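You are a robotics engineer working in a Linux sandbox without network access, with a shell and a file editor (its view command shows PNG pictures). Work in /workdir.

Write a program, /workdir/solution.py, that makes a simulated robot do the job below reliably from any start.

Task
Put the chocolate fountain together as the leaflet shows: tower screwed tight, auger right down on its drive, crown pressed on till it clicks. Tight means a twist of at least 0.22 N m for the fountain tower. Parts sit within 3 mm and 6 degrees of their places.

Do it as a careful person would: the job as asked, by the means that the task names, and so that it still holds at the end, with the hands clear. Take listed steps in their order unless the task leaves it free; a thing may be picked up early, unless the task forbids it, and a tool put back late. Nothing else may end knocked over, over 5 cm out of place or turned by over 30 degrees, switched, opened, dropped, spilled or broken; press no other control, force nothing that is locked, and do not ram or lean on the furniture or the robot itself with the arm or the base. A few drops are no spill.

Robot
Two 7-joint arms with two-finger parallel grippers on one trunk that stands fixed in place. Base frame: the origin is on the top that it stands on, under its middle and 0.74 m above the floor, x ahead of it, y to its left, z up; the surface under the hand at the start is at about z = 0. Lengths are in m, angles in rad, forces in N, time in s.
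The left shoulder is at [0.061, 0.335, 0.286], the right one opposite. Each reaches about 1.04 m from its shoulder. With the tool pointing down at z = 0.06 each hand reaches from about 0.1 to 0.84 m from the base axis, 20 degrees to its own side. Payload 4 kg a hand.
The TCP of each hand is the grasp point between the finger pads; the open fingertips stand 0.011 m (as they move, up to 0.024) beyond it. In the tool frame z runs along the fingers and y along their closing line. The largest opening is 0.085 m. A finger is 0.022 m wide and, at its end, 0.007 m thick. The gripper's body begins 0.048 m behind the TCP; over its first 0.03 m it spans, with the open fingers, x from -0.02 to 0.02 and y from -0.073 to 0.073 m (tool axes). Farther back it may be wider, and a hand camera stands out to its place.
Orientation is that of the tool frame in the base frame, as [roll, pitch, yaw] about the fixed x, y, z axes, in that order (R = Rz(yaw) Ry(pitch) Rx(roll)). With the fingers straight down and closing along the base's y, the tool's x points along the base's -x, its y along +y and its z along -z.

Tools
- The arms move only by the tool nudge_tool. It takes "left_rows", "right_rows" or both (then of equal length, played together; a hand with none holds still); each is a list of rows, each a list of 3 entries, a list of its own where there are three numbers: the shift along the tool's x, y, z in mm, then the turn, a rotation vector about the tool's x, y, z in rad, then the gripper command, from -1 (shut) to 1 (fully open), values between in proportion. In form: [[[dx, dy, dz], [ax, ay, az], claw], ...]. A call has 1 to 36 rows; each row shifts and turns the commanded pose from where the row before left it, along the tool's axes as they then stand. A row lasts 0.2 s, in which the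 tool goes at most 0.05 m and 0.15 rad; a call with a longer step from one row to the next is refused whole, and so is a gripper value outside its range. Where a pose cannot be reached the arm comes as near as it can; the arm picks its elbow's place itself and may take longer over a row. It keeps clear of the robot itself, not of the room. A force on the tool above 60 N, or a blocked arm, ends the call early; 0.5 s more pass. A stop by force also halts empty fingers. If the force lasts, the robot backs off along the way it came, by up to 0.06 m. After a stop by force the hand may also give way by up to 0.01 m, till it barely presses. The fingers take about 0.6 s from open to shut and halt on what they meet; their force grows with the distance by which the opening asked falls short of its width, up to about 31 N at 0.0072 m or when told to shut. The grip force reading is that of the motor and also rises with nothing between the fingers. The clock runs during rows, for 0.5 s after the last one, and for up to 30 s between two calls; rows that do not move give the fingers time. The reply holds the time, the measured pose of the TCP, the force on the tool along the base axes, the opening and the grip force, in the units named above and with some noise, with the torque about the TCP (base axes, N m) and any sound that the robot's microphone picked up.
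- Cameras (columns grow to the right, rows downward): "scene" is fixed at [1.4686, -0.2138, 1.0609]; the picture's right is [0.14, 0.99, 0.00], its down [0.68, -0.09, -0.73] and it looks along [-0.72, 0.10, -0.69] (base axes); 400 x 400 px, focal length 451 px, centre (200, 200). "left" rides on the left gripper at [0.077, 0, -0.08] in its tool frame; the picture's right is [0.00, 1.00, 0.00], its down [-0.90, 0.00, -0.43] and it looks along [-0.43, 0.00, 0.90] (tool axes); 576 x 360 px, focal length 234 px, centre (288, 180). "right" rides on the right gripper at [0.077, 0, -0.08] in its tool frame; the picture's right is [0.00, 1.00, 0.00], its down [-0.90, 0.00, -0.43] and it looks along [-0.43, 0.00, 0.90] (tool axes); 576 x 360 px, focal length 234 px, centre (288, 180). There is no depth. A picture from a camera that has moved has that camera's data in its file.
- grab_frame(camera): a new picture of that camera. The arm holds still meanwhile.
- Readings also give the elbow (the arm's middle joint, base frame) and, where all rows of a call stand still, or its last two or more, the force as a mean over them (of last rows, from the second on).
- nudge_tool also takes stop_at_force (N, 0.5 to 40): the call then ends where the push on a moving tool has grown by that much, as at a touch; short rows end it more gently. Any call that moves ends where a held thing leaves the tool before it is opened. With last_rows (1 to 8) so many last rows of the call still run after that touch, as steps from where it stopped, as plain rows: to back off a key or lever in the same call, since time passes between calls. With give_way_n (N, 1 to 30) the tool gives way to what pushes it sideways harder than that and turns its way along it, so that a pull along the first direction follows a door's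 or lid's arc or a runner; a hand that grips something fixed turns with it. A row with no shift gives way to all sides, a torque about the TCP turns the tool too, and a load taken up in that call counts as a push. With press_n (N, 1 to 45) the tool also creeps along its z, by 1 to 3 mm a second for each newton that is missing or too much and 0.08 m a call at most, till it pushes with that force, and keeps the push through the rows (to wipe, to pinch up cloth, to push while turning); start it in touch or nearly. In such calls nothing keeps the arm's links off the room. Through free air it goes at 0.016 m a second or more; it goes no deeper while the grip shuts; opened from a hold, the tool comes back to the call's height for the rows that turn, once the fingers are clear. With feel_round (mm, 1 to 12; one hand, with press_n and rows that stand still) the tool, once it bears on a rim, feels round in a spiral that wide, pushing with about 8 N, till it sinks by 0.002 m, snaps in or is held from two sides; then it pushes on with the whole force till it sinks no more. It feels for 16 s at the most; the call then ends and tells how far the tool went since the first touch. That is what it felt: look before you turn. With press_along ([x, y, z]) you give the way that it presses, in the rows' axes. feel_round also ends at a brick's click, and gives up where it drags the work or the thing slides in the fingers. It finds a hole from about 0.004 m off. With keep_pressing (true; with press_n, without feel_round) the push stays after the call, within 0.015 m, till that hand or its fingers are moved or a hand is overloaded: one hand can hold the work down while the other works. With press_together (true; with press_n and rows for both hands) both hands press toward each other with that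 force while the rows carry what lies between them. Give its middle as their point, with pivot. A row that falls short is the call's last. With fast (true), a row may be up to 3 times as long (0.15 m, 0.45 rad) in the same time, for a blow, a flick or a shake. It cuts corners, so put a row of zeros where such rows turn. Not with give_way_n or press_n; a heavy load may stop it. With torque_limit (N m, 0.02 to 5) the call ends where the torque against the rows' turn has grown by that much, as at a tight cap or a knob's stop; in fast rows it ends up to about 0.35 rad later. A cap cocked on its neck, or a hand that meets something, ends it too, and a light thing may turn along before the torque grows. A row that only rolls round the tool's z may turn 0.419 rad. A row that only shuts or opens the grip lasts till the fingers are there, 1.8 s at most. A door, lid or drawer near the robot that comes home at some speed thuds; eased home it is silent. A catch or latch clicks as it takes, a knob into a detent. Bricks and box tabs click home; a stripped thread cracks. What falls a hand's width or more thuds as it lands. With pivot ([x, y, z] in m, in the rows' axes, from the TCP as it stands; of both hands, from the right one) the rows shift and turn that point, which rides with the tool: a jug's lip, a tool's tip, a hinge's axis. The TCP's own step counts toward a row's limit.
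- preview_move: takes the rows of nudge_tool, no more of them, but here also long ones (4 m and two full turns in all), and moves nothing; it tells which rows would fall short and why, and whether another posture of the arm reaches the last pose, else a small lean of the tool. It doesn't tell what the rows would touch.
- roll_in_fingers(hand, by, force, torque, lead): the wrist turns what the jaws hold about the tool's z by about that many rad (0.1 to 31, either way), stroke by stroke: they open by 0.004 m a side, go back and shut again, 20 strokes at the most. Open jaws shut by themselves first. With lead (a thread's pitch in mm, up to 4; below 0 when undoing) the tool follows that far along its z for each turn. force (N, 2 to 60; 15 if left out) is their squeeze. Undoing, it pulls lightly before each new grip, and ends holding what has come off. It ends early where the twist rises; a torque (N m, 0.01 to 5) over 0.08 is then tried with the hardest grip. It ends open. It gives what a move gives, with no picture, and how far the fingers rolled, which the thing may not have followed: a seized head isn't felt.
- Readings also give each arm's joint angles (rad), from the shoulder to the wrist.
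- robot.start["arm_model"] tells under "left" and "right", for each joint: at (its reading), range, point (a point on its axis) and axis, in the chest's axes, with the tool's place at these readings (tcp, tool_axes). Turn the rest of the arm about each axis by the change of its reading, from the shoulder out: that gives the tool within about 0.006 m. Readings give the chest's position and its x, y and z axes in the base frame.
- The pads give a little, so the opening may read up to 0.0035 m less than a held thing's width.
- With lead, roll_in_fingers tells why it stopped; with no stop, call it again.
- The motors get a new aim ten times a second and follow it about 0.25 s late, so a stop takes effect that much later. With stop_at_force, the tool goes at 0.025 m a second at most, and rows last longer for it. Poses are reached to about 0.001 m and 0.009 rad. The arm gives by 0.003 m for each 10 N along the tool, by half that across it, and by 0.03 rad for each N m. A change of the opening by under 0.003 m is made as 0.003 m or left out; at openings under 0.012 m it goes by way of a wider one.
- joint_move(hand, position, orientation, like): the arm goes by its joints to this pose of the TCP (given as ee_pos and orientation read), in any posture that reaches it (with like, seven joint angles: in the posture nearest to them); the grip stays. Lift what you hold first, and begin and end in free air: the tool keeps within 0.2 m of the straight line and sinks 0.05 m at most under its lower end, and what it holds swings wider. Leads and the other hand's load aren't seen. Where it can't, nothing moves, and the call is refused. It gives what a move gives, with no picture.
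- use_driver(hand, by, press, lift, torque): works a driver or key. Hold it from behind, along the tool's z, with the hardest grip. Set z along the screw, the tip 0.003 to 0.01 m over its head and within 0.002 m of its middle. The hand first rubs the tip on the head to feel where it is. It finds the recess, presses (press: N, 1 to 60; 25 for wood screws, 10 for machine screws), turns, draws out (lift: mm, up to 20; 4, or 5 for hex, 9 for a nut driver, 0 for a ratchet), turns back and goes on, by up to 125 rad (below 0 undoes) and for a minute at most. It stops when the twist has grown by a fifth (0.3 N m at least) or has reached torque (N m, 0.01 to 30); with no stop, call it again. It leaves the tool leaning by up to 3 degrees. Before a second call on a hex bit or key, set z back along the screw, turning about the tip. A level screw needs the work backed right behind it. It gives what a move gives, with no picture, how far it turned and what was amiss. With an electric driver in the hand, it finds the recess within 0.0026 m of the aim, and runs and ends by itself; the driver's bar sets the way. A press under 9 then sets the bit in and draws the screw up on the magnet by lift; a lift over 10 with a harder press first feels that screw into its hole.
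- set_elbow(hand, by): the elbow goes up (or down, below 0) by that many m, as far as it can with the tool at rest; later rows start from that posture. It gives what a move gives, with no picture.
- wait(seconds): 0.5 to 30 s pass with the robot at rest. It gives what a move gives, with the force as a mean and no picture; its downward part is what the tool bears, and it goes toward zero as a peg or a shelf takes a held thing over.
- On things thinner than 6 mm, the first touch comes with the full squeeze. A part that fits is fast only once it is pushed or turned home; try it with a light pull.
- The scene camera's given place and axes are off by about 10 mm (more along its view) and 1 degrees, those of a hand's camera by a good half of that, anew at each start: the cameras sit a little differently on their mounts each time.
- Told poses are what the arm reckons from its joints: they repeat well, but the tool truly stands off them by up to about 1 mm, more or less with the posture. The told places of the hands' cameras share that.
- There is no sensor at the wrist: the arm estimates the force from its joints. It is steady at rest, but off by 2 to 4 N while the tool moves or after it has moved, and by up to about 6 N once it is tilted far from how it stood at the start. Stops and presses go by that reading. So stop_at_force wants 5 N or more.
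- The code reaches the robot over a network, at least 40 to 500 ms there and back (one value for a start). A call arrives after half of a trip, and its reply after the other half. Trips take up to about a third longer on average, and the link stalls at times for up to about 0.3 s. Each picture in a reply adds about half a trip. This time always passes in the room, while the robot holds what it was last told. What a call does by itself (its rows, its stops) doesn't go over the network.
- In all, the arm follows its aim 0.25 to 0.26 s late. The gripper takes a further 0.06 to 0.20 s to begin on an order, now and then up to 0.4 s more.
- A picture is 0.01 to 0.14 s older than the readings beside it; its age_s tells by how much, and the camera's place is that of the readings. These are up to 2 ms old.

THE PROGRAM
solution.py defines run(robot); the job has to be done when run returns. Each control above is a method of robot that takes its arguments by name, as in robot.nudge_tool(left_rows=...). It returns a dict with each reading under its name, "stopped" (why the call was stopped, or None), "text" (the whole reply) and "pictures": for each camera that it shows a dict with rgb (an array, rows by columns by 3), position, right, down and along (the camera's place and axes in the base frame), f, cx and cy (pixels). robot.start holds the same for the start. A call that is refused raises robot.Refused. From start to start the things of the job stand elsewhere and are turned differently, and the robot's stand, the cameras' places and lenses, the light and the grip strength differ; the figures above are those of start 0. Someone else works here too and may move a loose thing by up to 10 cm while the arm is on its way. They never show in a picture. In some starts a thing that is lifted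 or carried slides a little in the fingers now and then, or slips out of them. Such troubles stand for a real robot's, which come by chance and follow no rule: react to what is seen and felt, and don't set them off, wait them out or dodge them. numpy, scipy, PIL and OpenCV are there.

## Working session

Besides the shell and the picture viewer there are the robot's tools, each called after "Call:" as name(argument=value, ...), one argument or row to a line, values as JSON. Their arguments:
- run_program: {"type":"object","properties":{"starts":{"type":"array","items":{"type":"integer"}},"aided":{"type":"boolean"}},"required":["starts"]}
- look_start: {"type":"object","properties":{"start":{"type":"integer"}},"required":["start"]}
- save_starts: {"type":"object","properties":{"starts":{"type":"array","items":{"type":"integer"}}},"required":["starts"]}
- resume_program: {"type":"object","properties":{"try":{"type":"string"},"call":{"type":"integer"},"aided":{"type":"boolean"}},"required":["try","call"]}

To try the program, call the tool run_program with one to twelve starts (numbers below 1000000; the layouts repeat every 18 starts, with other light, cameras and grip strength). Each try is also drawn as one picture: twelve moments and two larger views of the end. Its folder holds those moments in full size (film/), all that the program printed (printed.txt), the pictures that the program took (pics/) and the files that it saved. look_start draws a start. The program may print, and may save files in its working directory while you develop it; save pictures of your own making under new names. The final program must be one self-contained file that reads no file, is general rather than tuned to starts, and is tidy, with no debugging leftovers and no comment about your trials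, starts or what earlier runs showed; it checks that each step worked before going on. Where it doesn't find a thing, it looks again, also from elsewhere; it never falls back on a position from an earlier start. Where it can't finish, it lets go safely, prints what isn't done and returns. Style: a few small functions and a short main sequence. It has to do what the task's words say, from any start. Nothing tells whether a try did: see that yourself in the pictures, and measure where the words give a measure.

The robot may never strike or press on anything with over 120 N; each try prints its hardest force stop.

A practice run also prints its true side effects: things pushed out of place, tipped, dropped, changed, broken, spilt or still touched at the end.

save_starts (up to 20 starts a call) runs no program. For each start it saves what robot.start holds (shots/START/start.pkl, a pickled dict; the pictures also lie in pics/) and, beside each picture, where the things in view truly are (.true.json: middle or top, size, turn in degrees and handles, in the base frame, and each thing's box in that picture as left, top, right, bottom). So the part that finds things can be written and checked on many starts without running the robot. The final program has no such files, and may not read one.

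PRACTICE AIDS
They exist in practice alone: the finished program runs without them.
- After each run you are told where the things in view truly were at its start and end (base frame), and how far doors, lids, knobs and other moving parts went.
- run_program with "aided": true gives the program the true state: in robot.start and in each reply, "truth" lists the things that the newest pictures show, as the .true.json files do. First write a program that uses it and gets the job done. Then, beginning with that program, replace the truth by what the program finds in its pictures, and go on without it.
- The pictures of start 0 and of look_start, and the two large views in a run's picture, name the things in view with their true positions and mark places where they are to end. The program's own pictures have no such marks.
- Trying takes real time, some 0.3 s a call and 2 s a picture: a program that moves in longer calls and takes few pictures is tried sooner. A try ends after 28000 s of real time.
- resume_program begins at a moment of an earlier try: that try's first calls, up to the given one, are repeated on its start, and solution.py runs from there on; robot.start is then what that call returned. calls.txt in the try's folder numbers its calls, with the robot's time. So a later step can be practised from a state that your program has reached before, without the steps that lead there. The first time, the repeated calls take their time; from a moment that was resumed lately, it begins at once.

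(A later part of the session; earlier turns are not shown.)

```bash
cd /workdir && cat src/e_steps.py dev/trace.py dev/build.sh; ls runs
```

```text
# ---------------------------------------------------------------- taking and putting

def lean_of(tool):
    return 180 - tilt_of(tool)


def before(tool):
    """Where the hand waits before it moves in on a grip."""
    return shifted(tool @ frame(-0.02 * UP), 0.035 * UP)


def over_seat(bench, part, held, height):
    """The tool's poses, all round, with the held part upright on the fountain's axis and its foot at a height."""
    return [at_height(bench.axis, height) @ frame(turn=UP * spin) @ inverse(held) for spin in span(np.pi, np.pi / 12)]


def choose_grip(bench, part, pose):
    """The hand and the tool pose that take a part with the most room and the least strain."""
    level, options = np.arctan2(pose[2, 1], pose[2, 0]), []
    for hand, (rank, grip_pose) in product(bench.hands, enumerate(part.grips)):
        balls = hand.solid(part.width + 0.02)
        later = min(map(hand.strain, over_seat(bench, part, inverse(grip_pose), part.entry)))
        for spin in level + np.arange(0, 2 * np.pi, np.pi / 12):
            tool = pose @ frame(turn=UP * spin) @ grip_pose
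            floor = (placed(tool, balls[:, :3])[:, 2] - balls[:, 3]).min() - lowest(part, pose)
            if lean_of(tool) > 78 or floor < -0.003:
                continue
            room = bench.room(balls, [tool, before(tool), shifted(before(tool), 0.05 * UP)], ignore=part)
            outward = unit(tool[:2, 3] - pose[:2, 3]) @ unit(pose[:2, 3] - bench.axis[:2, 3]) * (part is BASIN)
            cost = hand.strain(tool) + later + 5 * rank + max(0, 0.03 - room) / 0.008 + 4 * outward
            if room > 0.002:
                options.append((cost, hand, [before(tool), tool]))
    hand, (_, tool) = bench.first_in_reach(options, f"the {part.name}")
    return hand, tool


def close_look(hand, part, pose):
    """The exact pose of a part that is expected at a pose, or None."""
    pivot = pose @ frame(UP * part.shape.height / 2)
    poses = [pivot @ frame(turn=turn) @ inverse(pivot) @ pose for turn in square(0.08, 0.08)]
    shifts = grid(span(0.016, 0.002), span(0.016, 0.002), span(0.006, 0.003))
    support, seen = search(hand.look(), part.shape, poses, shifts, [0.002] * 3 + [0.04] * 3)[0]
    return seen if support > 0.8 * part.enough else None


def take(bench, part):
    """Goes to a loose part, makes sure that it lies still, grips it and lifts it a little."""
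    pose = bench.find(part)
    hand, tool = choose_grip(bench, part, pose)
    hand.fingers(max(part.width + 0.02, 0.034))
    for _ in range(4):
        hand.go(*bench.route(hand, before(tool)))
        seen = close_look(hand, part, pose)
        if seen is None:
            break
        tool, last = swing(pose, seen) @ tool, tool
        pose = bench.loose[part] = seen
        if distance(tool, last) < 0.002:
            hand.creep(tool, 8)
            hand.close_on(part)
            hand.part, hand.held = part, inverse(hand.pose) @ bench.loose.pop(part)
            bench.origin = pose
            hand.go(shifted(hand.pose, 0.03 * UP))
            return hand
    bench.lose(part, middle(part, pose))
    raise Trouble(f"the {part.name} is not where it was seen")


def measure_held(hand):
    """Measures how the part sits in the fingers, and returns the picture with the part blanked out."""
    view, shape = hand.look(), hand.part.shape
    expected, pivot = hand.pose @ hand.held, hand.pose @ frame(0.012 * UP)
    turns = grid([0], span(0.4, min(0.05, 0.003 / shape.height)), span(0.15, 0.05) if hand.part is BASIN else [0])
    poses = [pivot @ frame(turn=turn) @ inverse(pivot) @ expected for turn in turns]
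    shifts = grid(span(0.009, 0.0015), span(0.0015, 0.0015), span(0.015, 0.0015)) @ hand.pose[:3, :3].T
    spread = [0.002, 0.0007, 0.002, 0.02, 0.04, 0.04]
    unmoved, best = refine([view], shape, expected, spread, pivot), search(view, shape, poses, shifts, spread, pivot)[0]
    support, pose = best if best[0] > unmoved[0] + 0.03 else unmoved
    if support < 0.7 * hand.part.enough:
        raise Trouble(f"the {hand.part.name} does not sit right in the fingers")
    hand.held = inverse(hand.pose) @ pose
    view.blank(placed(pose, shape.hull))
    return view


def viewpoint(bench, hand, hover):
    """A pose, turned like `hover`, from which the camera sees the fountain beside the held part."""
    camera, side = hover[:3, :3] @ [0.077, 0, -0.08], middle(hand.part, hand.held)[1]
    poses = []
    for way in [-np.sign(side)] if abs(side) > 0.04 else [-1, 1]:
        for depth in np.arange(0.18, 0.45, 0.02):
            place = bench.axis[:3, 3] + UP * (bench.top() - 0.04) - hover[:3, :3] @ [-0.2, 0.55 * way, 1] * depth
            pose = shifted(hover, place - camera - hover[:3, 3])
            if lowest(hand.part, pose @ hand.held) > 0.12 and bench.room(hand.solid(hand.opening), [pose]) > 0.025:
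                break
        poses.append(pose)
    return min(poses, key=lambda pose: distance(pose, hand.pose))


def aimed(bench, hand, height):
    """The nearest tool pose with the held part upright on the fountain's axis and its foot at a height."""
    return swing(hand.pose @ hand.held, at_height(bench.axis, height)) @ hand.pose


def centred(bench, hand, height):
    """Like `aimed`, but without a turn."""
    return shifted(hand.pose, (at_height(bench.axis, height) - hand.pose @ hand.held)[:3, 3])


def carry(bench, hand, part):
    """Brings the held part over the fountain, whose place it measures on the way."""
    for _ in range(5):
        height, options = bench.top() + 0.015, []
        for hover in over_seat(bench, part, hand.held, height):
            seated = shifted(hover, UP * (part.seat - height))
            turn = np.linalg.norm(turn_of(inverse(hand.pose) @ hover))
            if lean_of(hover) < 85:
                options.append((hand.strain(hover) + turn ** 2, hover, seated))
        options = [(cost, hand, [viewpoint(bench, hand, hover), hover, seated])
                   for cost, hover, seated in sorted(options, key=lambda option: option[0])[:10]]
        _, (lookout, *_) = bench.first_in_reach(options, f"the place of the {part.name}")
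        hand.go(*bench.route(hand, lookout))
        if bench.track_fountain(measure_held(hand)) < 0.003:
            hand.go(*bench.route(hand, aimed(bench, hand, height + 0.005)))
            measure_held(hand)
            hand.go(aimed(bench, hand, height))
            return
    raise Trouble("the fountain does not stand still")


def lower(bench, hand, part):
    """Lowers the held part down the axis, feeling for the way where it catches; tells whether it got down."""
    rest, slack = part.seat + part.proud, 0.016 if part is AUGER else 0.0025
    if not hand.creep(centred(bench, hand, part.entry + 0.005), 6):
        hand.creep(centred(bench, hand, rest - 0.003), 6)
    for _ in range(2):
        if (hand.pose @ hand.held)[2, 3] > rest + slack:
            hand.press(8, feel_round=4)
    return (hand.pose @ hand.held)[2, 3] < rest + slack


def let_go(hand):
    hand.fingers(max(hand.opening + 0.018, 0.034))
    hand.back_off()


def put(bench, hand, part):
    for _ in range(3):
        carry(bench, hand, part)
        if lower(bench, hand, part):
            let_go(hand)
            return
        hand.creep(shifted(hand.pose, UP * (bench.top() + 0.02 - (hand.pose @ hand.held)[2, 3])), 15)
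    raise Trouble(f"the {part.name} does not go down")


def put_back(bench, hand):
    """Sets the held part down where it was taken from."""
    part = hand.part
    tool = swing(hand.pose @ hand.held, bench.origin) @ hand.pose
    hand.go(*bench.route(hand, shifted(tool, 0.03 * UP)))
    hand.creep(shifted(tool, -0.01 * UP))
    let_go(hand)
    bench.lose(part, middle(part, bench.origin))


def inspect(bench, hand, part):
    """The pose of a part that should be on the fountain, or None if it is not seen there."""
    view = hand.look()
    if part is not BASIN:
        bench.track_fountain(view)
    shape, wide = (AUGER_TOP, 0.0005) if part is AUGER else (part.shape, 0.002)
    poses = [bench.seat(part) @ frame(turn=turn) for turn in square(0.12 * (shape.height < 0.1), 0.12)]
    shifts = grid(span(3 * wide, 0.0015), span(3 * wide, 0.0015), np.arange(-0.002, 0.05, 0.002))
    support, pose = search(view, shape, poses, shifts, [wide, wide, 0.003] + [20 * wide] * 3,
                           pivot=bench.seat(part) @ frame(UP * shape.height))[0]
    return pose if support > 0.3 else None


# ---------------------------------------------------------------- driving parts home

def from_above(bench, height, opening):
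    """Brings a hand, fingers down, over the fountain's axis, and returns it with its pose at that height."""
    options = [(hand.strain(pose), hand, [shifted(pose, 0.05 * UP), pose]) for hand in bench.hands
               for pose in [hand.pointing_down(bench.axis[:3, 3] + UP * height)]]
    hand, (above, _) = bench.first_in_reach(options, "the fountain's top")
    hand.go(*bench.route(hand, above))
    hand.fingers(opening)
    bench.track_fountain(hand.look())
    return hand, hand.pointing_down(bench.axis[:3, 3] + UP * height)


def screw_tight(bench, pose):
    """Turns the tower stroke by stroke until it resists, then slowly up to its twist."""
    hand, tool = from_above(bench, 0.243, 0.05)
    tool[:2, 3], tight = middle(TOWER, pose)[:2], False
    for _ in range(9):
        hand.spin(-2.3 - hand.wrist)
        hand.creep(swing(hand.pose, tool) @ hand.pose)
        hand.close_on(TOWER)
        if hand.spin(4.2, step=0.12, press_n=8, torque_limit=0.22):
            hand.spin(0.5, step=0.02, press_n=20, torque_limit=max(0.05, 0.42 - abs(hand.twist)))
            tight = abs(hand.twist) > 0.3
        hand.fingers(0.05)
        if tight:
            break
    hand.back_off()
    hand.unwind()
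    return hand, tight


def turn_in(bench, pose):
    """Turns the auger under a light push, so that it drops over its drive."""
    hand, tool = from_above(bench, pose[2, 3] + AUGER.shape.height + 0.008, 0.034)
    hand.creep(tool)
    hand.close_on(AUGER)
    hand.spin(1.3, step=0.1, press_n=5)
    let_go(hand)
    return hand, True


def press_on(bench, pose):
    """Presses on the crown's rim with both fingertips, harder and harder until it clicks."""
    hand, tool = from_above(bench, pose[2, 3] + CROWN.shape.height + fingertip(0.039) + 0.005, 0.039)
    hand.creep(tool)
    hand.creep(shifted(tool, -0.012 * UP), 5)
    for force in (10, 16, 24, 32):
        if "snap" not in hand.heard:
            hand.press(force, rows=6)
    hand.back_off(0.05)
    return hand, True


DRIVE_HOME = {TOWER: screw_tight, AUGER: turn_in, CROWN: press_on}


# ---------------------------------------------------------------- the job

def recover(bench):
    """Frees the hands after a step that did not work."""
    for hand in bench.hands:
        try:
            if hand.part:
                put_back(bench, hand)
        except Trouble as trouble:
            print(trouble)


def install(bench, part):
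    """Puts a part on the fountain, drives it home if it needs that, and checks that it sits."""
    pose, hand = None, None
    for _ in range(8):
        try:
            if pose is not None and part in DRIVE_HOME:
                hand, fast = DRIVE_HOME[part](bench, pose)
            else:
                hand = take(bench, part)
                hand.heard = ""
                put(bench, hand, part)
                fast = part is not TOWER and (part is not CROWN or "snap" in hand.heard)
            pose = inspect(bench, hand, part)
            if pose is None:
                bench.lose(part, bench.axis[:3, 3])
            elif fast and abs(pose[2, 3] - part.seat) < (0.005 if part is AUGER else 0.003) and tilt_of(pose) < 4:
                bench.loose.pop(part, None)
                bench.built.append(part)
                return
            elif part not in DRIVE_HOME:
                bench.loose[part] = pose
        except Trouble as trouble:
            print(trouble)
            if part not in bench.loose and part not in bench.hints and hand:
                bench.lose(part, hand.pose[:3, 3])
            recover(bench)
    raise Trouble(f"the {part.name} could not be put in its place")


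def run(robot):
    bench = Bench(robot)
    try:
        for hand in bench.hands:
            hand.unwind()
        for hand in reversed(bench.hands):
            calibrate(bench, hand)
        for part in STEPS:
            install(bench, part)
        print("The fountain is put together.")
    except (Trouble, robot.Refused) as trouble:
        print(f"Stopped: {trouble}. Not done:", ", ".join(part.name for part in STEPS if part not in bench.built))
    for hand in bench.hands:
        with suppress(Trouble, robot.Refused):
            bench.park(hand)


# ======== dev tracer (not part of the final program)
import pickle as _pk, time as _tm, traceback as _tb
from PIL import Image as _Im
_LOG = open('log.txt', 'w', buffering=1); _S = {'T': {}, 'n': 0, 'clock': 0, 'pic': '-'}
def _l(*a): print('%4.0f' % _S['clock'], *a, file=_LOG)
def _mm(v): return '(' + ','.join('%.1f' % (1000 * x) for x in v) + ')'
def _ps(p): return 'None' if p is None else _mm(p[:3, 3]) + ' t%.1f' % tilt_of(p)
def _err(part, pose):
    t = _S['T'].get(part.name)
    if t is None or pose is None: return ''
    return ' ERR' + _mm(placed(pose, UP * t['size'][2] / 2) - t['centre']) + ' tt%d' % t['tilt']
class _Proxy:
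    def __init__(s, r): s.r = r; s.start = r.start; s.Refused = r.Refused; s.see(r.start)
    def see(s, o):
        _S['clock'] = o.get('clock', _S['clock']); t = o.get('truth') or []
        if isinstance(t, dict): t = t.get('things', [])
        for x in t:
            n = x['name'].replace('fountain ', '').replace('chocolate ', ''); old = _S['T'].get(n); _S['T'][n] = x
            if old and n != _S.get('held') and np.abs(np.array(old['centre']) - x['centre']).max() > 0.0025: _l('   MOVED', n, old['centre'], x['centre'], 't', x['tilt'])
    def __getattr__(s, name):
        def call(**k):
            o = getattr(s.r, name)(**k); _S['n'] += 1; s.see(o)
            if name == 'nudge_tool':
                h = 'left' if 'left_rows' in k else 'right'; opt = {a: b for a, b in k.items() if 'rows' not in a and a != 'press_along'}
                rel = ''
                if _S.get('held') in _S['T']:
                    t = _S['T'][_S['held']]; rel = ' rel' + str(np.round(1000 * Rotation.from_euler('xyz', o[h + '_orientation']).inv().apply(np.array(t['centre']) - o[h + '_ee_pos'])).astype(int).tolist()) + ' t%d z%.0f' % (t['tilt'], 1000 * t['foot_top_z'][0])
                _l('  #%d' % _S['n'], h[0], len(k[h + '_rows']), _mm(o[h + '_ee_pos']), 'op%.1f' % (1000 * o[h + '_opening']), 'q7=%.1f' % o[h + '_joint angles'][6], 'el%.2f' % o[h + '_elbow'][2], ('F%s Tz%.2f' % (o[h + '_contact_force'], o[h + '_torque'][2])) if opt else '', opt or '', rel, ('STOP ' + o['stopped'][:120]) if o['stopped'] else '', o.get('heard', ''))
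            if name == 'preview_move' and 'every row is in reach' not in o['text']: _l('  #%d preview' % _S['n'], list(k)[0][0], o['text'][:150].replace('\n', ' '))
            if name == 'grab_frame': _S['frame'] = o
            return o
        return call
def _wrap(owner, name, show):
    f = getattr(owner, name) if owner else globals()[name]
    def g(*a, **k):
        t = _tm.process_time()
        try: r = f(*a, **k)
        except Trouble as e: _l('TROUBLE in', name, e); raise
        m = show(r, *a)
        if m: _l(name, m, '[%.1fs]' % (_tm.process_time() - t))
        return r
    setattr(owner, name, g) if owner else globals().__setitem__(name, g)
def _look(v, hand):
    _S['pic'] = n = 'p%03d' % _S['n']; o = _S['frame']; _Im.fromarray(o['pictures'][hand.side]['rgb']).save(n + '.png')
    _pk.dump({'pic': dict(o['pictures'][hand.side]), 'T': dict(_S['T']), 'side': hand.side, 'pose': hand.pose, 'opening': hand.opening, 'mount': hand.mount, 'held': hand.held, 'part': hand.part and hand.part.name}, open(n + '.pkl', 'wb')); return n
_wrap(Hand, 'look', _look)
def _fing(r, hand, o):
    if o > 0: _S['held'] = None
_wrap(Hand, 'fingers', _fing); _wrap(Hand, 'close_on', lambda r, h, p: _S.__setitem__('held', p.name))
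_search = search
def search(*a, **k):
    r = _search(*a, **k); _S['sup'] = ' sup' + ','.join('%.2f' % h[0] for h in r[:2]); return r
_wrap(Bench, 'note', lambda r, b, p, s, pose: s > 0.2 and '%s %.2f %s%s' % (p.name, s, _ps(pose), _err(p, pose)))
_wrap(Bench, 'track_fountain', lambda r, b, v: 'moved %.1f %s%s%s' % (1000 * r, _mm(b.axis[:2, 3]), _err(BASE, b.axis), _S['sup']))
_wrap(None, 'spot_base', lambda r, *a: '%.2f %s' % (r[0], _ps(r[1])))
_wrap(None, 'fit_mount', lambda r, h, views, s: '%s %s %s%s %s' % (h.side, _mm(h.mount[:3, 3]), _mm(turn_of(h.mount)), _err(BASE, r), ['%.2f' % v.support(BASE.shape, r) for v in views]))
_wrap(None, 'choose_grip', lambda r, b, p, pose: '%s %s lean %.0f x-head %.0f' % (p.name, r[0].side, lean_of(r[1]), np.degrees(np.arctan2(r[1][1, 0], r[1][0, 0]))))
_wrap(None, 'close_look', lambda r, h, p, pose: _ps(r) + _err(p, r) + _S['sup'])
_wrap(None, 'measure_held', lambda r, h: _mm(h.held[:3, 3]) + ' ax' + _mm(h.held[:3, 2] / 10) + _err(h.part, h.pose @ h.held) + _S['sup'])
_wrap(None, 'lower', lambda r, b, h, p: '%s %s' % (r, _ps(h.pose @ h.held)))
_wrap(None, 'inspect', lambda r, b, h, p: p.name + ' ' + _ps(r) + _err(p, r) + _S['sup'])
_wrap(None, 'install', lambda r, b, p: p.name + ' DONE ' + str(_S['T'].get(p.name, {}).get('foot_top_z')))
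for _n in ('take', 'put', 'put_back'): _wrap(None, _n, lambda *a: None)
_run = run
def run(robot):
    try: _run(_Proxy(robot))
    except Exception: _l(_tb.format_exc()); print(_tb.format_exc()[-400:])
#!/bin/sh
cd /workdir; cat src/[a-e]_*.py > solution.py; [ "$1" = final ] || cat dev/trace.py >> solution.py; python -c "import ast;ast.parse(open('solution.py').read())" && wc -l solution.py
002_start0
003_start3
004_start3
005_start3
006_start3
007_start3
008_start3
009_start3
010_start3
011_start0
011_start1
011_start10
011_start2
011_start5
011_start7
012_start0
012_start2
013_start0
013_start2
014_start0
```

```bash
cd /workdir && awk '$1>=120 && $1<=260' runs/014_start0/log.txt | cut -c1-260 | head -90
```

```text
 120   #62 r 1 (351.7,-51.5,114.7) op34.0 q7=0.5 el0.61    rel[9, 81, 49] t0 z72  
 122   #63 r 2 (333.3,-41.4,181.5) op34.0 q7=0.4 el0.64     
 122 look p064 [0.3s]
 122 inspect basin (433.3,-92.3,71.8) t0.2 ERR(-0.7,0.7,-0.7) tt0 sup0.66,0.34 [0.5s]
 122 install basin DONE [0.072, 0.113] [3.8s]
 122 choose_grip tower right lean 0 x-head 67 [0.2s]
 124   #66 r 1 (333.3,-41.5,181.0) op52.1 q7=0.4 el0.64     
 127   #67 r 12 (180.6,47.5,219.2) op52.1 q7=0.4 el0.66     
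 127 look p068 [0.3s]
 127 close_look (181.3,47.9,9.1) t0.3 ERR(0.5,1.2,1.1) tt0 sup0.64,0.48 [0.5s]
 129   #69 r 1 (181.4,48.4,221.8) op52.1 q7=0.4 el0.66     
 129 look p070 [0.3s]
 129 close_look (181.1,47.3,7.7) t0.1 ERR(0.1,0.5,-0.3) tt0 sup0.60,0.47 [0.5s]
 133   #71 r 12 (180.8,47.0,165.3) op52.1 q7=0.5 el0.64 F[1.9, 1.0, 0.5] Tz0.12 {'stop_at_force': 8}   
 134   #72 r 1 (180.8,47.0,165.6) op31.2 q7=0.5 el0.64     
 136   #73 r 2 (180.4,47.1,195.2) op31.2 q7=0.5 el0.65    rel[1, 1, 77] t0 z38  
 139   #75 r 10 (293.2,-4.9,293.6) op31.2 q7=0.4 el0.67    rel[1, 0, 78] t1 z136  
 139 look p076 [0.3s]
 139 measure_held (0.6,-0.1,158.1) ax(-0.1,-0.4,-100.0) ERR(-0.7,0.5,-0.5) tt1 sup0.58,0.58 [0.7s]
 139 track_fountain moved 0.1 (432.8,-93.3) ERR(-0.2,0.7,-0.5) tt0 sup0.62 [0.0s]
 142   #77 r 8 (433.1,-93.7,290.2) op31.2 q7=0.8 el0.65    rel[0, 1, 77] t0 z133  
 142 look p078 [0.3s]
 142 measure_held (0.2,-0.2,158.2) ax(0.2,-0.6,-100.0) ERR(-0.3,1.3,-1.0) tt0 sup0.66,0.66 [0.8s]
 144   #79 r 1 (432.8,-94.7,286.8) op31.2 q7=0.8 el0.65    rel[1, 0, 78] t0 z129  
 147   #80 r 8 (433.2,-94.3,250.5) op31.2 q7=0.9 el0.64 F[2.5, 0.8, -0.3] Tz0.15 {'stop_at_force': 6}  rel[0, 0, 77] t0 z93  
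 148   #81 r 3 (433.6,-93.9,242.6) op30.8 q7=0.9 el0.64 F[0.3, 0.7, -1.8] Tz0.04 {'stop_at_force': 6}  rel[0, 0, 78] t0 z85 STOP stopped in row 3 (right hand): the force on the tool changed by as much as was asked; the commanded pose now lies on the 
 148 lower True (432.1,-93.3,84.4) t0.4 [0.0s]
 149   #82 r 1 (434.6,-94.0,242.4) op48.5 q7=0.9 el0.64    rel[-1, -1, 77] t0 z85  
 150   #83 r 2 (434.7,-94.4,313.0) op48.5 q7=0.8 el0.65     
 150 look p084 [0.3s]
 150 track_fountain moved 0.7 (432.9,-92.6) ERR(-0.1,1.4,-0.5) tt0 sup0.52 [0.0s]
 150 inspect tower (432.4,-93.3,84.6) t0.2 ERR(-0.5,0.9,-0.4) tt0 sup0.65 [0.4s]
 153   #86 r 5 (432.6,-93.1,292.8) op48.5 q7=0.5 el0.64     
 154   #87 r 1 (432.6,-92.8,293.3) op48.5 q7=0.5 el0.64     
 154 look p088 [0.3s]
 154 track_fountain moved 0.3 (433.2,-92.4) ERR(0.2,1.6,-0.5) tt0 sup0.47 [0.0s]
 157   #89 r 5 (433.4,-92.9,292.9) op48.5 q7=1.7 el0.68     
 160   #90 r 10 (431.6,-92.4,242.6) op48.5 q7=1.7 el0.68 F[1.5, 1.4, 0.5] Tz0.06 {'stop_at_force': 7}   
 161   #91 r 1 (431.7,-92.3,242.6) op31.5 q7=1.7 el0.68     
 169   #92 r 36 (432.5,-96.0,240.4) op31.5 q7=-2.2 el0.67 F[0.2, -2.6, 8.2] Tz-0.02 {'press_n': 8, 'torque_limit': 0.22}  rel[-2, 0, 77] t0 z83  
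 171   #93 r 1 (432.4,-96.1,240.4) op50.0 q7=-2.2 el0.67    rel[-2, 0, 77] t0 z83  
 175   #94 r 12 (432.0,-92.4,236.0) op50.0 q7=1.3 el0.56     
 176   #95 r 2 (431.5,-93.0,243.8) op50.0 q7=1.3 el0.56 F[3.1, 2.3, 0.0] Tz-0.11 {'stop_at_force': 7}   
 178   #96 r 1 (431.7,-93.1,243.4) op31.5 q7=1.3 el0.56     
 186   #97 r 36 (432.9,-95.2,241.0) op31.5 q7=-2.3 el0.67 F[2.8, -1.9, 7.1] Tz0.00 {'press_n': 8, 'torque_limit': 0.22}  rel[-2, 0, 80] t0 z81  
 187   #98 r 1 (433.0,-95.4,241.0) op50.0 q7=-2.3 el0.67    rel[-2, 0, 80] t0 z81  
 192   #99 r 12 (432.2,-93.4,237.6) op50.0 q7=1.5 el0.52     
 193   #100 r 2 (431.7,-93.4,242.9) op50.0 q7=1.6 el0.52 F[0.7, 1.6, 0.6] Tz-0.06 {'stop_at_force': 7}   
 194   #101 r 1 (431.8,-93.9,242.8) op30.8 q7=1.6 el0.52     
 202   #102 r 36 (433.5,-94.9,240.6) op30.8 q7=-2.0 el0.67 F[3.1, -3.6, 6.7] Tz-0.06 {'press_n': 8, 'torque_limit': 0.22}  rel[-1, 0, 82] t0 z79  
 204   #103 r 1 (433.6,-94.9,240.5) op50.3 q7=-2.0 el0.67    rel[-1, 0, 81] t0 z79  
 209   #104 r 11 (431.7,-92.8,237.8) op50.3 q7=1.6 el0.53     
 210   #105 r 2 (432.7,-92.8,242.5) op50.3 q7=1.6 el0.53 F[0.7, 1.2, -0.3] Tz-0.01 {'stop_at_force': 7}   
 212   #106 r 1 (432.7,-93.7,242.3) op31.2 q7=1.6 el0.53     
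 220   #107 r 36 (433.3,-94.5,240.3) op31.2 q7=-1.9 el0.67 F[1.1, -1.6, 7.6] Tz0.02 {'press_n': 8, 'torque_limit': 0.22}  rel[-1, 0, 83] t0 z77  
 221   #108 r 1 (433.3,-94.5,240.3) op49.6 q7=-1.9 el0.67    rel[-1, 0, 83] t0 z77  
 226   #109 r 11 (432.5,-93.1,237.0) op49.6 q7=1.7 el0.54     
 227   #110 r 2 (432.7,-93.5,243.0) op49.6 q7=1.7 el0.55 F[3.0, 1.6, 1.0] Tz-0.11 {'stop_at_force': 7}   
 229   #111 r 1 (432.7,-93.7,243.1) op31.2 q7=1.7 el0.55     
 235   #112 r 36 (433.8,-93.0,241.8) op30.8 q7=-0.2 el0.64 F[1.6, 0.3, 0.1] Tz-0.05 {'press_n': 8, 'torque_limit': 0.22}  rel[-1, 0, 86] t0 z76 STOP stopped in row 20 (right hand): the torque grew by the amount asked; the commanded pose is now the measured one
 237   #113 r 26 (433.9,-92.8,241.6) op30.8 q7=-0.2 el0.65 F[2.4, 0.8, 0.5] Tz-0.02 {'press_n': 20, 'torque_limit': np.float64(0.37)}  rel[-2, -1, 86] t0 z76 STOP stopped in row 5 (right hand): the torque grew by the amount asked; the commanded pose is now the
 238   #114 r 1 (433.9,-92.9,241.6) op50.3 q7=-0.2 el0.65    rel[-2, -1, 86] t0 z76  
 241   #115 r 7 (433.9,-92.9,241.8) op50.3 q7=1.9 el0.53     
 242   #116 r 1 (432.4,-92.4,242.6) op50.3 q7=1.9 el0.53 F[1.0, -0.9, 0.0] Tz-0.02 {'stop_at_force': 7}   
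 244   #117 r 1 (432.9,-93.7,242.8) op31.5 q7=1.9 el0.53     
 245   #118 r 36 (433.1,-93.7,242.8) op31.5 q7=1.8 el0.53 F[1.9, -0.3, 0.7] Tz-0.31 {'press_n': 8, 'torque_limit': 0.22}  rel[0, 0, 87] t0 z76 STOP stopped in row 2 (right hand): the torque grew by the amount asked; the commanded pose is now the measured one 
 246   #119 r 26 (433.0,-93.7,242.7) op31.5 q7=1.8 el0.53 F[0.9, 0.0, 1.4] Tz-0.17 {'press_n': 20, 'torque_limit': np.float64(0.10999999999999999)}  rel[0, 0, 87] t0 z76 STOP stopped in row 2 (right hand): the torque grew by the amount asked; the commanded pos
 247   #120 r 1 (433.0,-93.7,242.6) op50.0 q7=1.9 el0.53    rel[0, 0, 87] t0 z76  
 249   #121 r 2 (433.1,-93.8,243.0) op50.0 q7=2.2 el0.51     
 250   #122 r 1 (432.6,-92.7,242.3) op50.0 q7=2.2 el0.51 F[2.7, 1.5, -0.1] Tz-0.05 {'stop_at_force': 7}   
 251   #123 r 1 (433.1,-93.6,242.4) op31.9 q7=2.2 el0.51     
 252   #124 r 36 (433.3,-93.3,242.2) op31.9 q7=2.2 el0.51 F[1.9, 0.9, 0.4] Tz-0.22 {'press_n': 8, 'torque_limit': 0.22}  rel[1, 0, 86] t0 z76 STOP stopped in row 2 (right hand): the torque grew by the amount asked; the commanded pose is now the measured one 
 254   #125 r 26 (433.3,-93.2,242.1) op31.9 q7=2.2 el0.51 F[2.5, 1.9, 0.8] Tz-0.16 {'press_n': 20, 'torque_limit': np.float64(0.19999999999999998)}  rel[1, 0, 86] t0 z76 STOP stopped in row 3 (right hand): the torque grew by the amount asked; the commanded pos
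 255   #126 r 1 (433.3,-93.2,242.0) op50.3 q7=2.2 el0.51    rel[1, 0, 86] t0 z76  
 256   #127 r 1 (433.3,-93.1,241.9) op50.3 q7=2.3 el0.51     
 256   #128 r 1 (432.5,-93.3,243.4) op50.3 q7=2.3 el0.51 F[2.1, 0.3, 0.7] Tz-0.13 {'stop_at_force': 7}   
 258   #129 r 1 (432.9,-93.7,243.3) op31.5 q7=2.3 el0.51     
 259   #130 r 36 (432.8,-93.5,243.2) op31.5 q7=2.3 el0.51 F[2.0, -0.4, 0.1] Tz-0.30 {'press_n': 8, 'torque_limit': 0.22}  rel[0, 0, 87] t0 z76 STOP stopped in row 2 (right hand): the torque grew by the amount asked; the commanded pose is now the measured one 
 260   #131 r 26 (432.8,-93.5,243.0) op31.5 q7=2.3 el0.51 F[1.6, -0.1, -0.5] Tz-0.17 {'press_n': 20, 'torque_limit': np.float64(0.12)}  rel[0, 0, 87] t0 z76 STOP stopped in row 2 (right hand): the torque grew by the amount asked; the commanded pose is now the 
```

```bash
cd /workdir && grep -v "^ *[0-9]* *#" runs/014_start0/log.txt | grep -v " look p" | cut -c1-200
```

```text
  13 spot_base 0.89 (434.1,-94.0,-2.1) t0.8 [4.7s]
  20 spot_base 0.83 (432.2,-95.8,-2.4) t0.8 [0.0s]
  24 spot_base 0.82 (434.9,-95.0,-3.9) t1.2 [0.0s]
  29 spot_base 0.89 (432.0,-93.5,-2.7) t0.7 [0.0s]
  32 spot_base 0.83 (435.6,-94.3,-1.7) t0.8 [0.0s]
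  35 spot_base 0.84 (432.2,-94.6,-1.1) t0.9 [0.0s]
  35 fit_mount left (-6.7,0.5,-2.1) (-3.0,13.5,17.1) ERR(0.5,0.0,-0.5) tt0 ['0.83', '0.82', '0.87', '0.81', '0.84'] [0.1s]
  35 note large tier 0.77 (363.2,114.1,5.2) t0.9 ERR(-0.1,1.1,-3.3) tt0 [0.0s]
  35 note medium tier 0.58 (229.1,250.8,3.3) t5.5 ERR(-0.6,4.3,-4.3) tt8 [0.0s]
  35 note small tier 0.79 (242.2,-24.1,2.9) t1.4 ERR(-1.8,1.3,-5.6) tt0 [0.0s]
  35 note tower 0.69 (181.3,48.4,7.2) t0.4 ERR(0.6,0.9,-0.8) tt0 [0.0s]
  35 note crown 0.58 (194.5,117.9,0.4) t4.4 ERR(-3.2,3.8,-7.7) tt0 [0.0s]
  35 note large tier 0.57 (362.7,114.8,5.8) t0.6 ERR(-0.5,1.8,-2.7) tt0 [0.0s]
  35 note medium tier 0.56 (229.3,250.4,5.0) t4.5 ERR(-0.1,3.5,-2.6) tt8 [0.0s]
  35 note small tier 0.67 (243.4,-24.4,6.8) t1.1 ERR(-0.5,0.9,-1.7) tt0 [0.0s]
  35 note tower 0.78 (180.6,48.3,7.2) t0.7 ERR(0.4,0.7,-0.8) tt0 [0.0s]
  35 note crown 0.72 (194.2,119.5,3.5) t3.3 ERR(-3.1,5.3,-4.5) tt0 [0.0s]
  56 spot_base 0.86 (429.3,-89.9,-0.1) t0.7 [4.1s]
  63 spot_base 0.81 (430.2,-89.7,0.3) t0.3 [0.0s]
  66 spot_base 0.82 (429.6,-94.4,0.0) t0.2 [0.0s]
  72 spot_base 0.80 (435.8,-90.2,0.2) t0.4 [0.0s]
  76 spot_base 0.79 (431.7,-89.9,-1.8) t1.3 [0.0s]
  78 spot_base 0.79 (426.7,-92.5,0.4) t0.6 [0.0s]
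  81 spot_base 0.91 (429.8,-89.1,-0.1) t0.3 [0.0s]
  81 fit_mount right (5.4,1.0,0.3) (3.8,-6.2,14.3) ERR(-0.2,0.7,-0.5) tt0 ['0.80', '0.82', '0.81', '0.77', '0.78', '0.89'] [0.1s]
  81 note basin 0.26 (28.8,55.0,4.3) t1.8 ERR(-668.6,359.5,-4.2) tt0 [0.0s]
  81 note large tier 0.70 (361.7,114.3,4.4) t0.8 ERR(-1.5,1.5,-4.1) tt0 [0.0s]
  81 note medium tier 0.62 (227.7,249.3,2.8) t5.9 ERR(-2.0,3.0,-4.7) tt8 [0.0s]
  81 note small tier 0.74 (240.4,-25.1,2.0) t1.6 ERR(-3.4,0.2,-6.5) tt0 [0.0s]
  81 note tower 0.67 (179.6,48.0,6.2) t0.8 ERR(-0.5,0.6,-1.8) tt0 [0.0s]
  81 note auger 0.25 (212.6,72.3,5.2) t1.3 ERR(103.7,-19.1,-2.8) tt0 [0.0s]
  81 note crown 0.56 (194.1,116.5,0.3) t5.4 ERR(-4.3,2.0,-7.7) tt0 [0.0s]
  81 note basin 0.59 (697.3,-305.1,6.8) t0.1 ERR(0.3,-0.1,-1.7) tt0 [0.0s]
  81 note large tier 0.32 (429.4,-386.4,4.0) t1.6 ERR(66.2,-499.0,-4.5) tt0 [0.0s]
  81 note medium tier 0.32 (199.8,115.2,4.5) t2.1 ERR(-30.7,-133.1,-3.0) tt8 [0.0s]
  81 note small tier 0.70 (240.7,-24.1,3.8) t0.6 ERR(-3.3,1.1,-4.7) tt0 [0.0s]
  81 note tower 0.69 (179.0,48.4,5.5) t0.5 ERR(-1.4,1.0,-2.5) tt0 [0.0s]
  81 note crown 0.60 (195.6,116.0,5.7) t1.7 ERR(-1.0,0.9,-2.3) tt0 [0.0s]
  81 choose_grip basin right lean 18 x-head 43 [0.1s]
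  99 close_look (695.7,-304.3,7.2) t0.1 ERR(-1.3,0.7,-1.3) tt0 sup0.82,0.51 [0.5s]
 104    MOVED basin [0.697, -0.305, 0.029] [0.702, -0.301, 0.03] t 1
 109 measure_held (8.6,73.2,69.0) ax(1.8,30.8,-95.1) ERR(-0.1,1.2,-0.4) tt1 sup0.69,0.69 [1.3s]
 109 track_fountain moved 0.1 (432.9,-93.3) ERR(-0.1,0.7,-0.5) tt0 sup0.84 [0.0s]
 113 measure_held (8.3,73.0,69.1) ax(1.8,30.7,-95.1) ERR(-0.1,0.8,-0.3) tt0 sup0.71,0.71 [1.3s]
 119 lower True (433.2,-92.7,71.5) t0.3 [0.0s]
 122 inspect basin (433.3,-92.3,71.8) t0.2 ERR(-0.7,0.7,-0.7) tt0 sup0.66,0.34 [0.5s]
 122 install basin DONE [0.072, 0.113] [3.8s]
 122 choose_grip tower right lean 0 x-head 67 [0.2s]
 127 close_look (181.3,47.9,9.1) t0.3 ERR(0.5,1.2,1.1) tt0 sup0.64,0.48 [0.5s]
 129 close_look (181.1,47.3,7.7) t0.1 ERR(0.1,0.5,-0.3) tt0 sup0.60,0.47 [0.5s]
 139 measure_held (0.6,-0.1,158.1) ax(-0.1,-0.4,-100.0) ERR(-0.7,0.5,-0.5) tt1 sup0.58,0.58 [0.7s]
 139 track_fountain moved 0.1 (432.8,-93.3) ERR(-0.2,0.7,-0.5) tt0 sup0.62 [0.0s]
 142 measure_held (0.2,-0.2,158.2) ax(0.2,-0.6,-100.0) ERR(-0.3,1.3,-1.0) tt0 sup0.66,0.66 [0.8s]
 148 lower True (432.1,-93.3,84.4) t0.4 [0.0s]
 150 track_fountain moved 0.7 (432.9,-92.6) ERR(-0.1,1.4,-0.5) tt0 sup0.52 [0.0s]
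 150 inspect tower (432.4,-93.3,84.6) t0.2 ERR(-0.5,0.9,-0.4) tt0 sup0.65 [0.4s]
 154 track_fountain moved 0.3 (433.2,-92.4) ERR(0.2,1.6,-0.5) tt0 sup0.47 [0.0s]
 271 track_fountain moved 0.9 (432.4,-92.0) ERR(-0.6,1.0,-0.5) tt0 sup0.52 [0.0s]
 271 inspect tower (432.1,-92.6,75.6) t0.1 ERR(-1.0,0.5,-0.4) tt0 sup0.66 [0.3s]
 276 track_fountain moved 0.4 (432.5,-91.6) ERR(-0.5,1.4,-0.5) tt0 sup0.52 [0.0s]
 346 track_fountain moved 1.8 (430.8,-92.0) ERR(-0.2,1.0,-0.5) tt0 sup0.53 [0.0s]
 346 inspect tower (430.2,-92.6,75.5) t0.1 ERR(-0.7,0.6,-0.5) tt0 sup0.67 [0.4s]
 350 track_fountain moved 0.6 (430.9,-91.4) ERR(-0.1,1.6,-0.5) tt0 sup0.52 [0.0s]
 422 track_fountain moved 1.4 (429.6,-91.0) ERR(-0.4,1.0,-0.5) tt0 sup0.53 [0.0s]
 422 inspect tower (429.1,-91.5,75.7) t0.1 ERR(-0.9,0.6,-0.3) tt0 sup0.69 [0.3s]
 426 track_fountain moved 0.2 (429.4,-91.0) ERR(-0.6,1.0,-0.5) tt0 sup0.52 [0.0s]
 496 track_fountain moved 1.5 (428.0,-90.4) ERR(-0.0,1.6,-0.5) tt0 sup0.53 [0.0s]
 496 inspect tower (427.6,-91.0,75.7) t0.2 ERR(-0.4,1.2,-0.3) tt0 sup0.64 [0.3s]
 500 track_fountain moved 0.2 (428.0,-90.2) ERR(0.0,1.8,-0.5) tt0 sup0.50 [0.0s]
 522 track_fountain moved 0.3 (427.7,-90.2) ERR(-0.3,1.8,-0.5) tt0 sup0.52 [0.0s]
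 522 inspect tower (427.3,-90.9,75.4) t0.1 ERR(-0.8,1.3,-0.6) tt0 sup0.68 [0.3s]
 522 install tower DONE [0.076, 0.236] [7.1s]
 532 note large tier 0.84 (363.0,112.8,7.0) t0.2 ERR(0.0,-0.2,-1.5) tt0 [0.0s]
 532 note medium tier 0.75 (229.6,249.2,3.5) t5.8 ERR(0.3,2.7,-4.1) tt8 [0.0s]
 532 note small tier 0.58 (243.8,-25.3,5.1) t3.7 ERR(-0.5,-1.1,-3.5) tt0 [0.0s]
 532 note auger 0.57 (112.8,93.5,2.5) t1.9 ERR(0.3,1.5,-5.6) tt0 [0.0s]
 532 note crown 0.62 (196.6,116.3,1.1) t2.9 ERR(-0.7,1.9,-6.9) tt0 [0.0s]
 541 choose_grip auger right lean 2 x-head 83 [0.2s]
 548 close_look (110.1,96.2,-4.4) t3.3 ERR(-0.6,-1.7,-12.6) tt0 sup0.64,0.63 [1.1s]
 550 close_look (110.2,95.6,-4.9) t2.6 ERR(-0.6,-1.1,-13.0) tt0 sup0.58,0.57 [1.1s]
 561 measure_held (-3.7,-1.5,168.0) ax(6.8,0.8,-99.8) ERR(-0.4,0.0,-0.9) tt3 sup0.60,0.59 [2.5s]
 561 track_fountain moved 1.2 (426.5,-90.5) ERR(-1.5,1.5,-0.5) tt0 sup0.63 [0.0s]
 566 measure_held (-3.7,-1.8,168.0) ax(6.4,0.9,-99.8) ERR(-0.5,-0.1,-0.6) tt1 sup0.53,0.53 [2.4s]
 578 lower True (426.3,-91.4,92.6) t0.5 [0.0s]
 581 track_fountain moved 0.7 (427.1,-91.0) ERR(-0.9,1.0,-0.5) tt0 sup0.61 [0.0s]
 581 inspect auger (428.4,-88.7,91.3) t0.2 ERR(0.4,2.1,1.3) tt0 sup0.73 [0.3s]
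 581 install auger DONE [0.09, 0.26] [12.7s]
 586 choose_grip large tier left lean 68 x-head -112 [0.1s]
 594 close_look (363.6,112.3,8.4) t0.2 ERR(0.5,-0.8,-0.1) tt0 sup0.88,0.88 [0.4s]
 603 measure_held (-36.4,-1.3,26.9) ax(92.0,0.9,-39.2) ERR(0.7,-1.4,0.5) tt0 sup0.84,0.84 [0.4s]
 603 track_fountain moved 0.9 (427.2,-91.9) ERR(-0.8,0.1,-0.5) tt0 sup0.70 [0.0s]
 607 measure_held (-36.9,-1.5,26.6) ax(91.9,0.7,-39.3) ERR(1.1,-0.5,0.5) tt1 sup0.78,0.78 [0.4s]
 622 lower True (428.8,-92.7,111.5) t0.6 [0.0s]
 624 track_fountain moved 1.2 (428.2,-91.2) ERR(0.2,0.8,-0.5) tt0 sup0.49 [0.0s]
 624 inspect large tier (428.6,-92.1,112.7) t0.1 ERR(0.6,-0.1,0.2) tt0 sup0.51,0.47 [0.5s]
 624 install large tier DONE [0.112, 0.149] [2.0s]
 631 choose_grip medium tier right lean 63 x-head 42 [0.1s]
 640 close_look (229.4,247.1,7.2) t8.2 ERR(-0.2,1.4,-0.4) tt8 sup0.82,0.81 [0.4s]
 642 close_look (229.4,246.9,6.9) t8.2 ERR(-0.2,1.3,-0.8) tt8 sup0.79,0.79 [0.4s]
 652 measure_held (-32.7,-1.2,21.4) ax(92.8,0.1,-37.3) ERR(0.0,1.0,0.9) tt1 sup0.74,0.72 [0.4s]
 652 track_fountain moved 1.2 (427.2,-90.6) ERR(-0.8,1.4,-0.5) tt0 sup0.65 [0.0s]
 656 measure_held (-32.2,-1.7,21.2) ax(93.1,1.8,-36.4) ERR(-0.6,1.1,0.8) tt1 sup0.64,0.64 [0.4s]
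 664 lower True (427.7,-90.4,154.0) t0.3 [0.0s]
 667 track_fountain moved 0.5 (427.7,-90.7) ERR(-0.3,1.3,-0.5) tt0 sup0.45 [0.0s]
 667 inspect medium tier (427.7,-91.2,152.6) t0.9 ERR(-0.2,1.0,-0.9) tt0 sup0.51,0.37 [0.4s]
 667 install medium tier DONE [0.153, 0.186] [2.3s]
 672 choose_grip small tier left lean 70 x-head 2 [0.1s]
 680 close_look (244.5,-24.4,8.2) t0.7 ERR(0.7,0.6,-0.3) tt0 sup0.85,0.85 [0.4s]
 682 close_look (244.7,-24.5,8.2) t0.6 ERR(0.8,0.5,-0.3) tt0 sup0.84,0.84 [0.4s]
 692 measure_held (-29.2,-0.8,20.9) ax(92.0,-0.6,-39.1) ERR(0.9,0.6,0.5) tt0 sup0.77,0.77 [0.4s]
 692 track_fountain moved 2.2 (429.0,-92.5) ERR(1.0,-0.5,-0.5) tt0 sup0.65 [0.1s]
 696 measure_held (-29.7,-0.7,20.6) ax(92.5,-0.2,-38.1) ERR(0.9,0.3,0.7) tt0 sup0.74,0.74 [0.4s]
 707 lower True (428.7,-91.6,190.3) t1.8 [0.0s]
 709 track_fountain moved 0.5 (428.6,-92.1) ERR(0.6,-0.1,-0.5) tt0 sup0.42 [0.1s]
 709 inspect small tier (427.3,-91.7,189.5) t2.1 ERR(0.8,-0.6,-1.0) tt0 sup0.48,0.47 [0.5s]
 709 install small tier DONE [0.19, 0.219] [2.4s]
 715 choose_grip crown right lean 3 x-head 69 [0.2s]
 722 close_look (196.5,114.4,6.3) t1.4 ERR(-0.5,-0.2,-1.7) tt0 sup0.52,0.50 [0.5s]
 724 close_look (196.2,112.8,3.8) t3.2 ERR(-1.5,-1.8,-4.2) tt0 sup0.52,0.52 [0.5s]
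 726 close_look (196.5,113.0,4.1) t2.9 ERR(-1.2,-1.7,-3.9) tt0 sup0.53,0.52 [0.5s]
 737 measure_held (2.9,-2.1,31.2) ax(-0.6,5.0,-99.9) ERR(0.1,1.0,0.1) tt3 sup0.64,0.63 [0.5s]
 737 track_fountain moved 2.2 (426.8,-90.8) ERR(-1.2,1.2,-0.5) tt0 sup0.68 [0.1s]
 740 measure_held (3.0,-2.4,31.1) ax(-0.6,4.7,-99.9) ERR(-0.0,2.0,0.7) tt0 sup0.58,0.58 [0.5s]
 745 lower True (427.3,-90.4,227.7) t0.1 [0.0s]
 748 track_fountain moved 0.5 (427.0,-91.3) ERR(-1.0,0.7,-0.5) tt0 sup0.57 [0.1s]
 748 inspect crown (427.2,-90.7,227.2) t0.8 ERR(0.1,1.1,0.2) tt0 sup0.55,0.54 [0.6s]
 752 track_fountain moved 0.4 (427.2,-91.0) ERR(-0.8,1.0,-0.5) tt0 sup0.59 [0.1s]
 758 track_fountain moved 0.4 (426.8,-91.0) ERR(-1.2,1.0,-0.5) tt0 sup0.57 [0.1s]
 758 inspect crown (427.9,-90.3,227.5) t0.9 ERR(-0.3,1.8,1.5) tt0 sup0.50,0.49 [0.6s]
 758 install crown DONE [0.226, 0.256] [4.4s]
```

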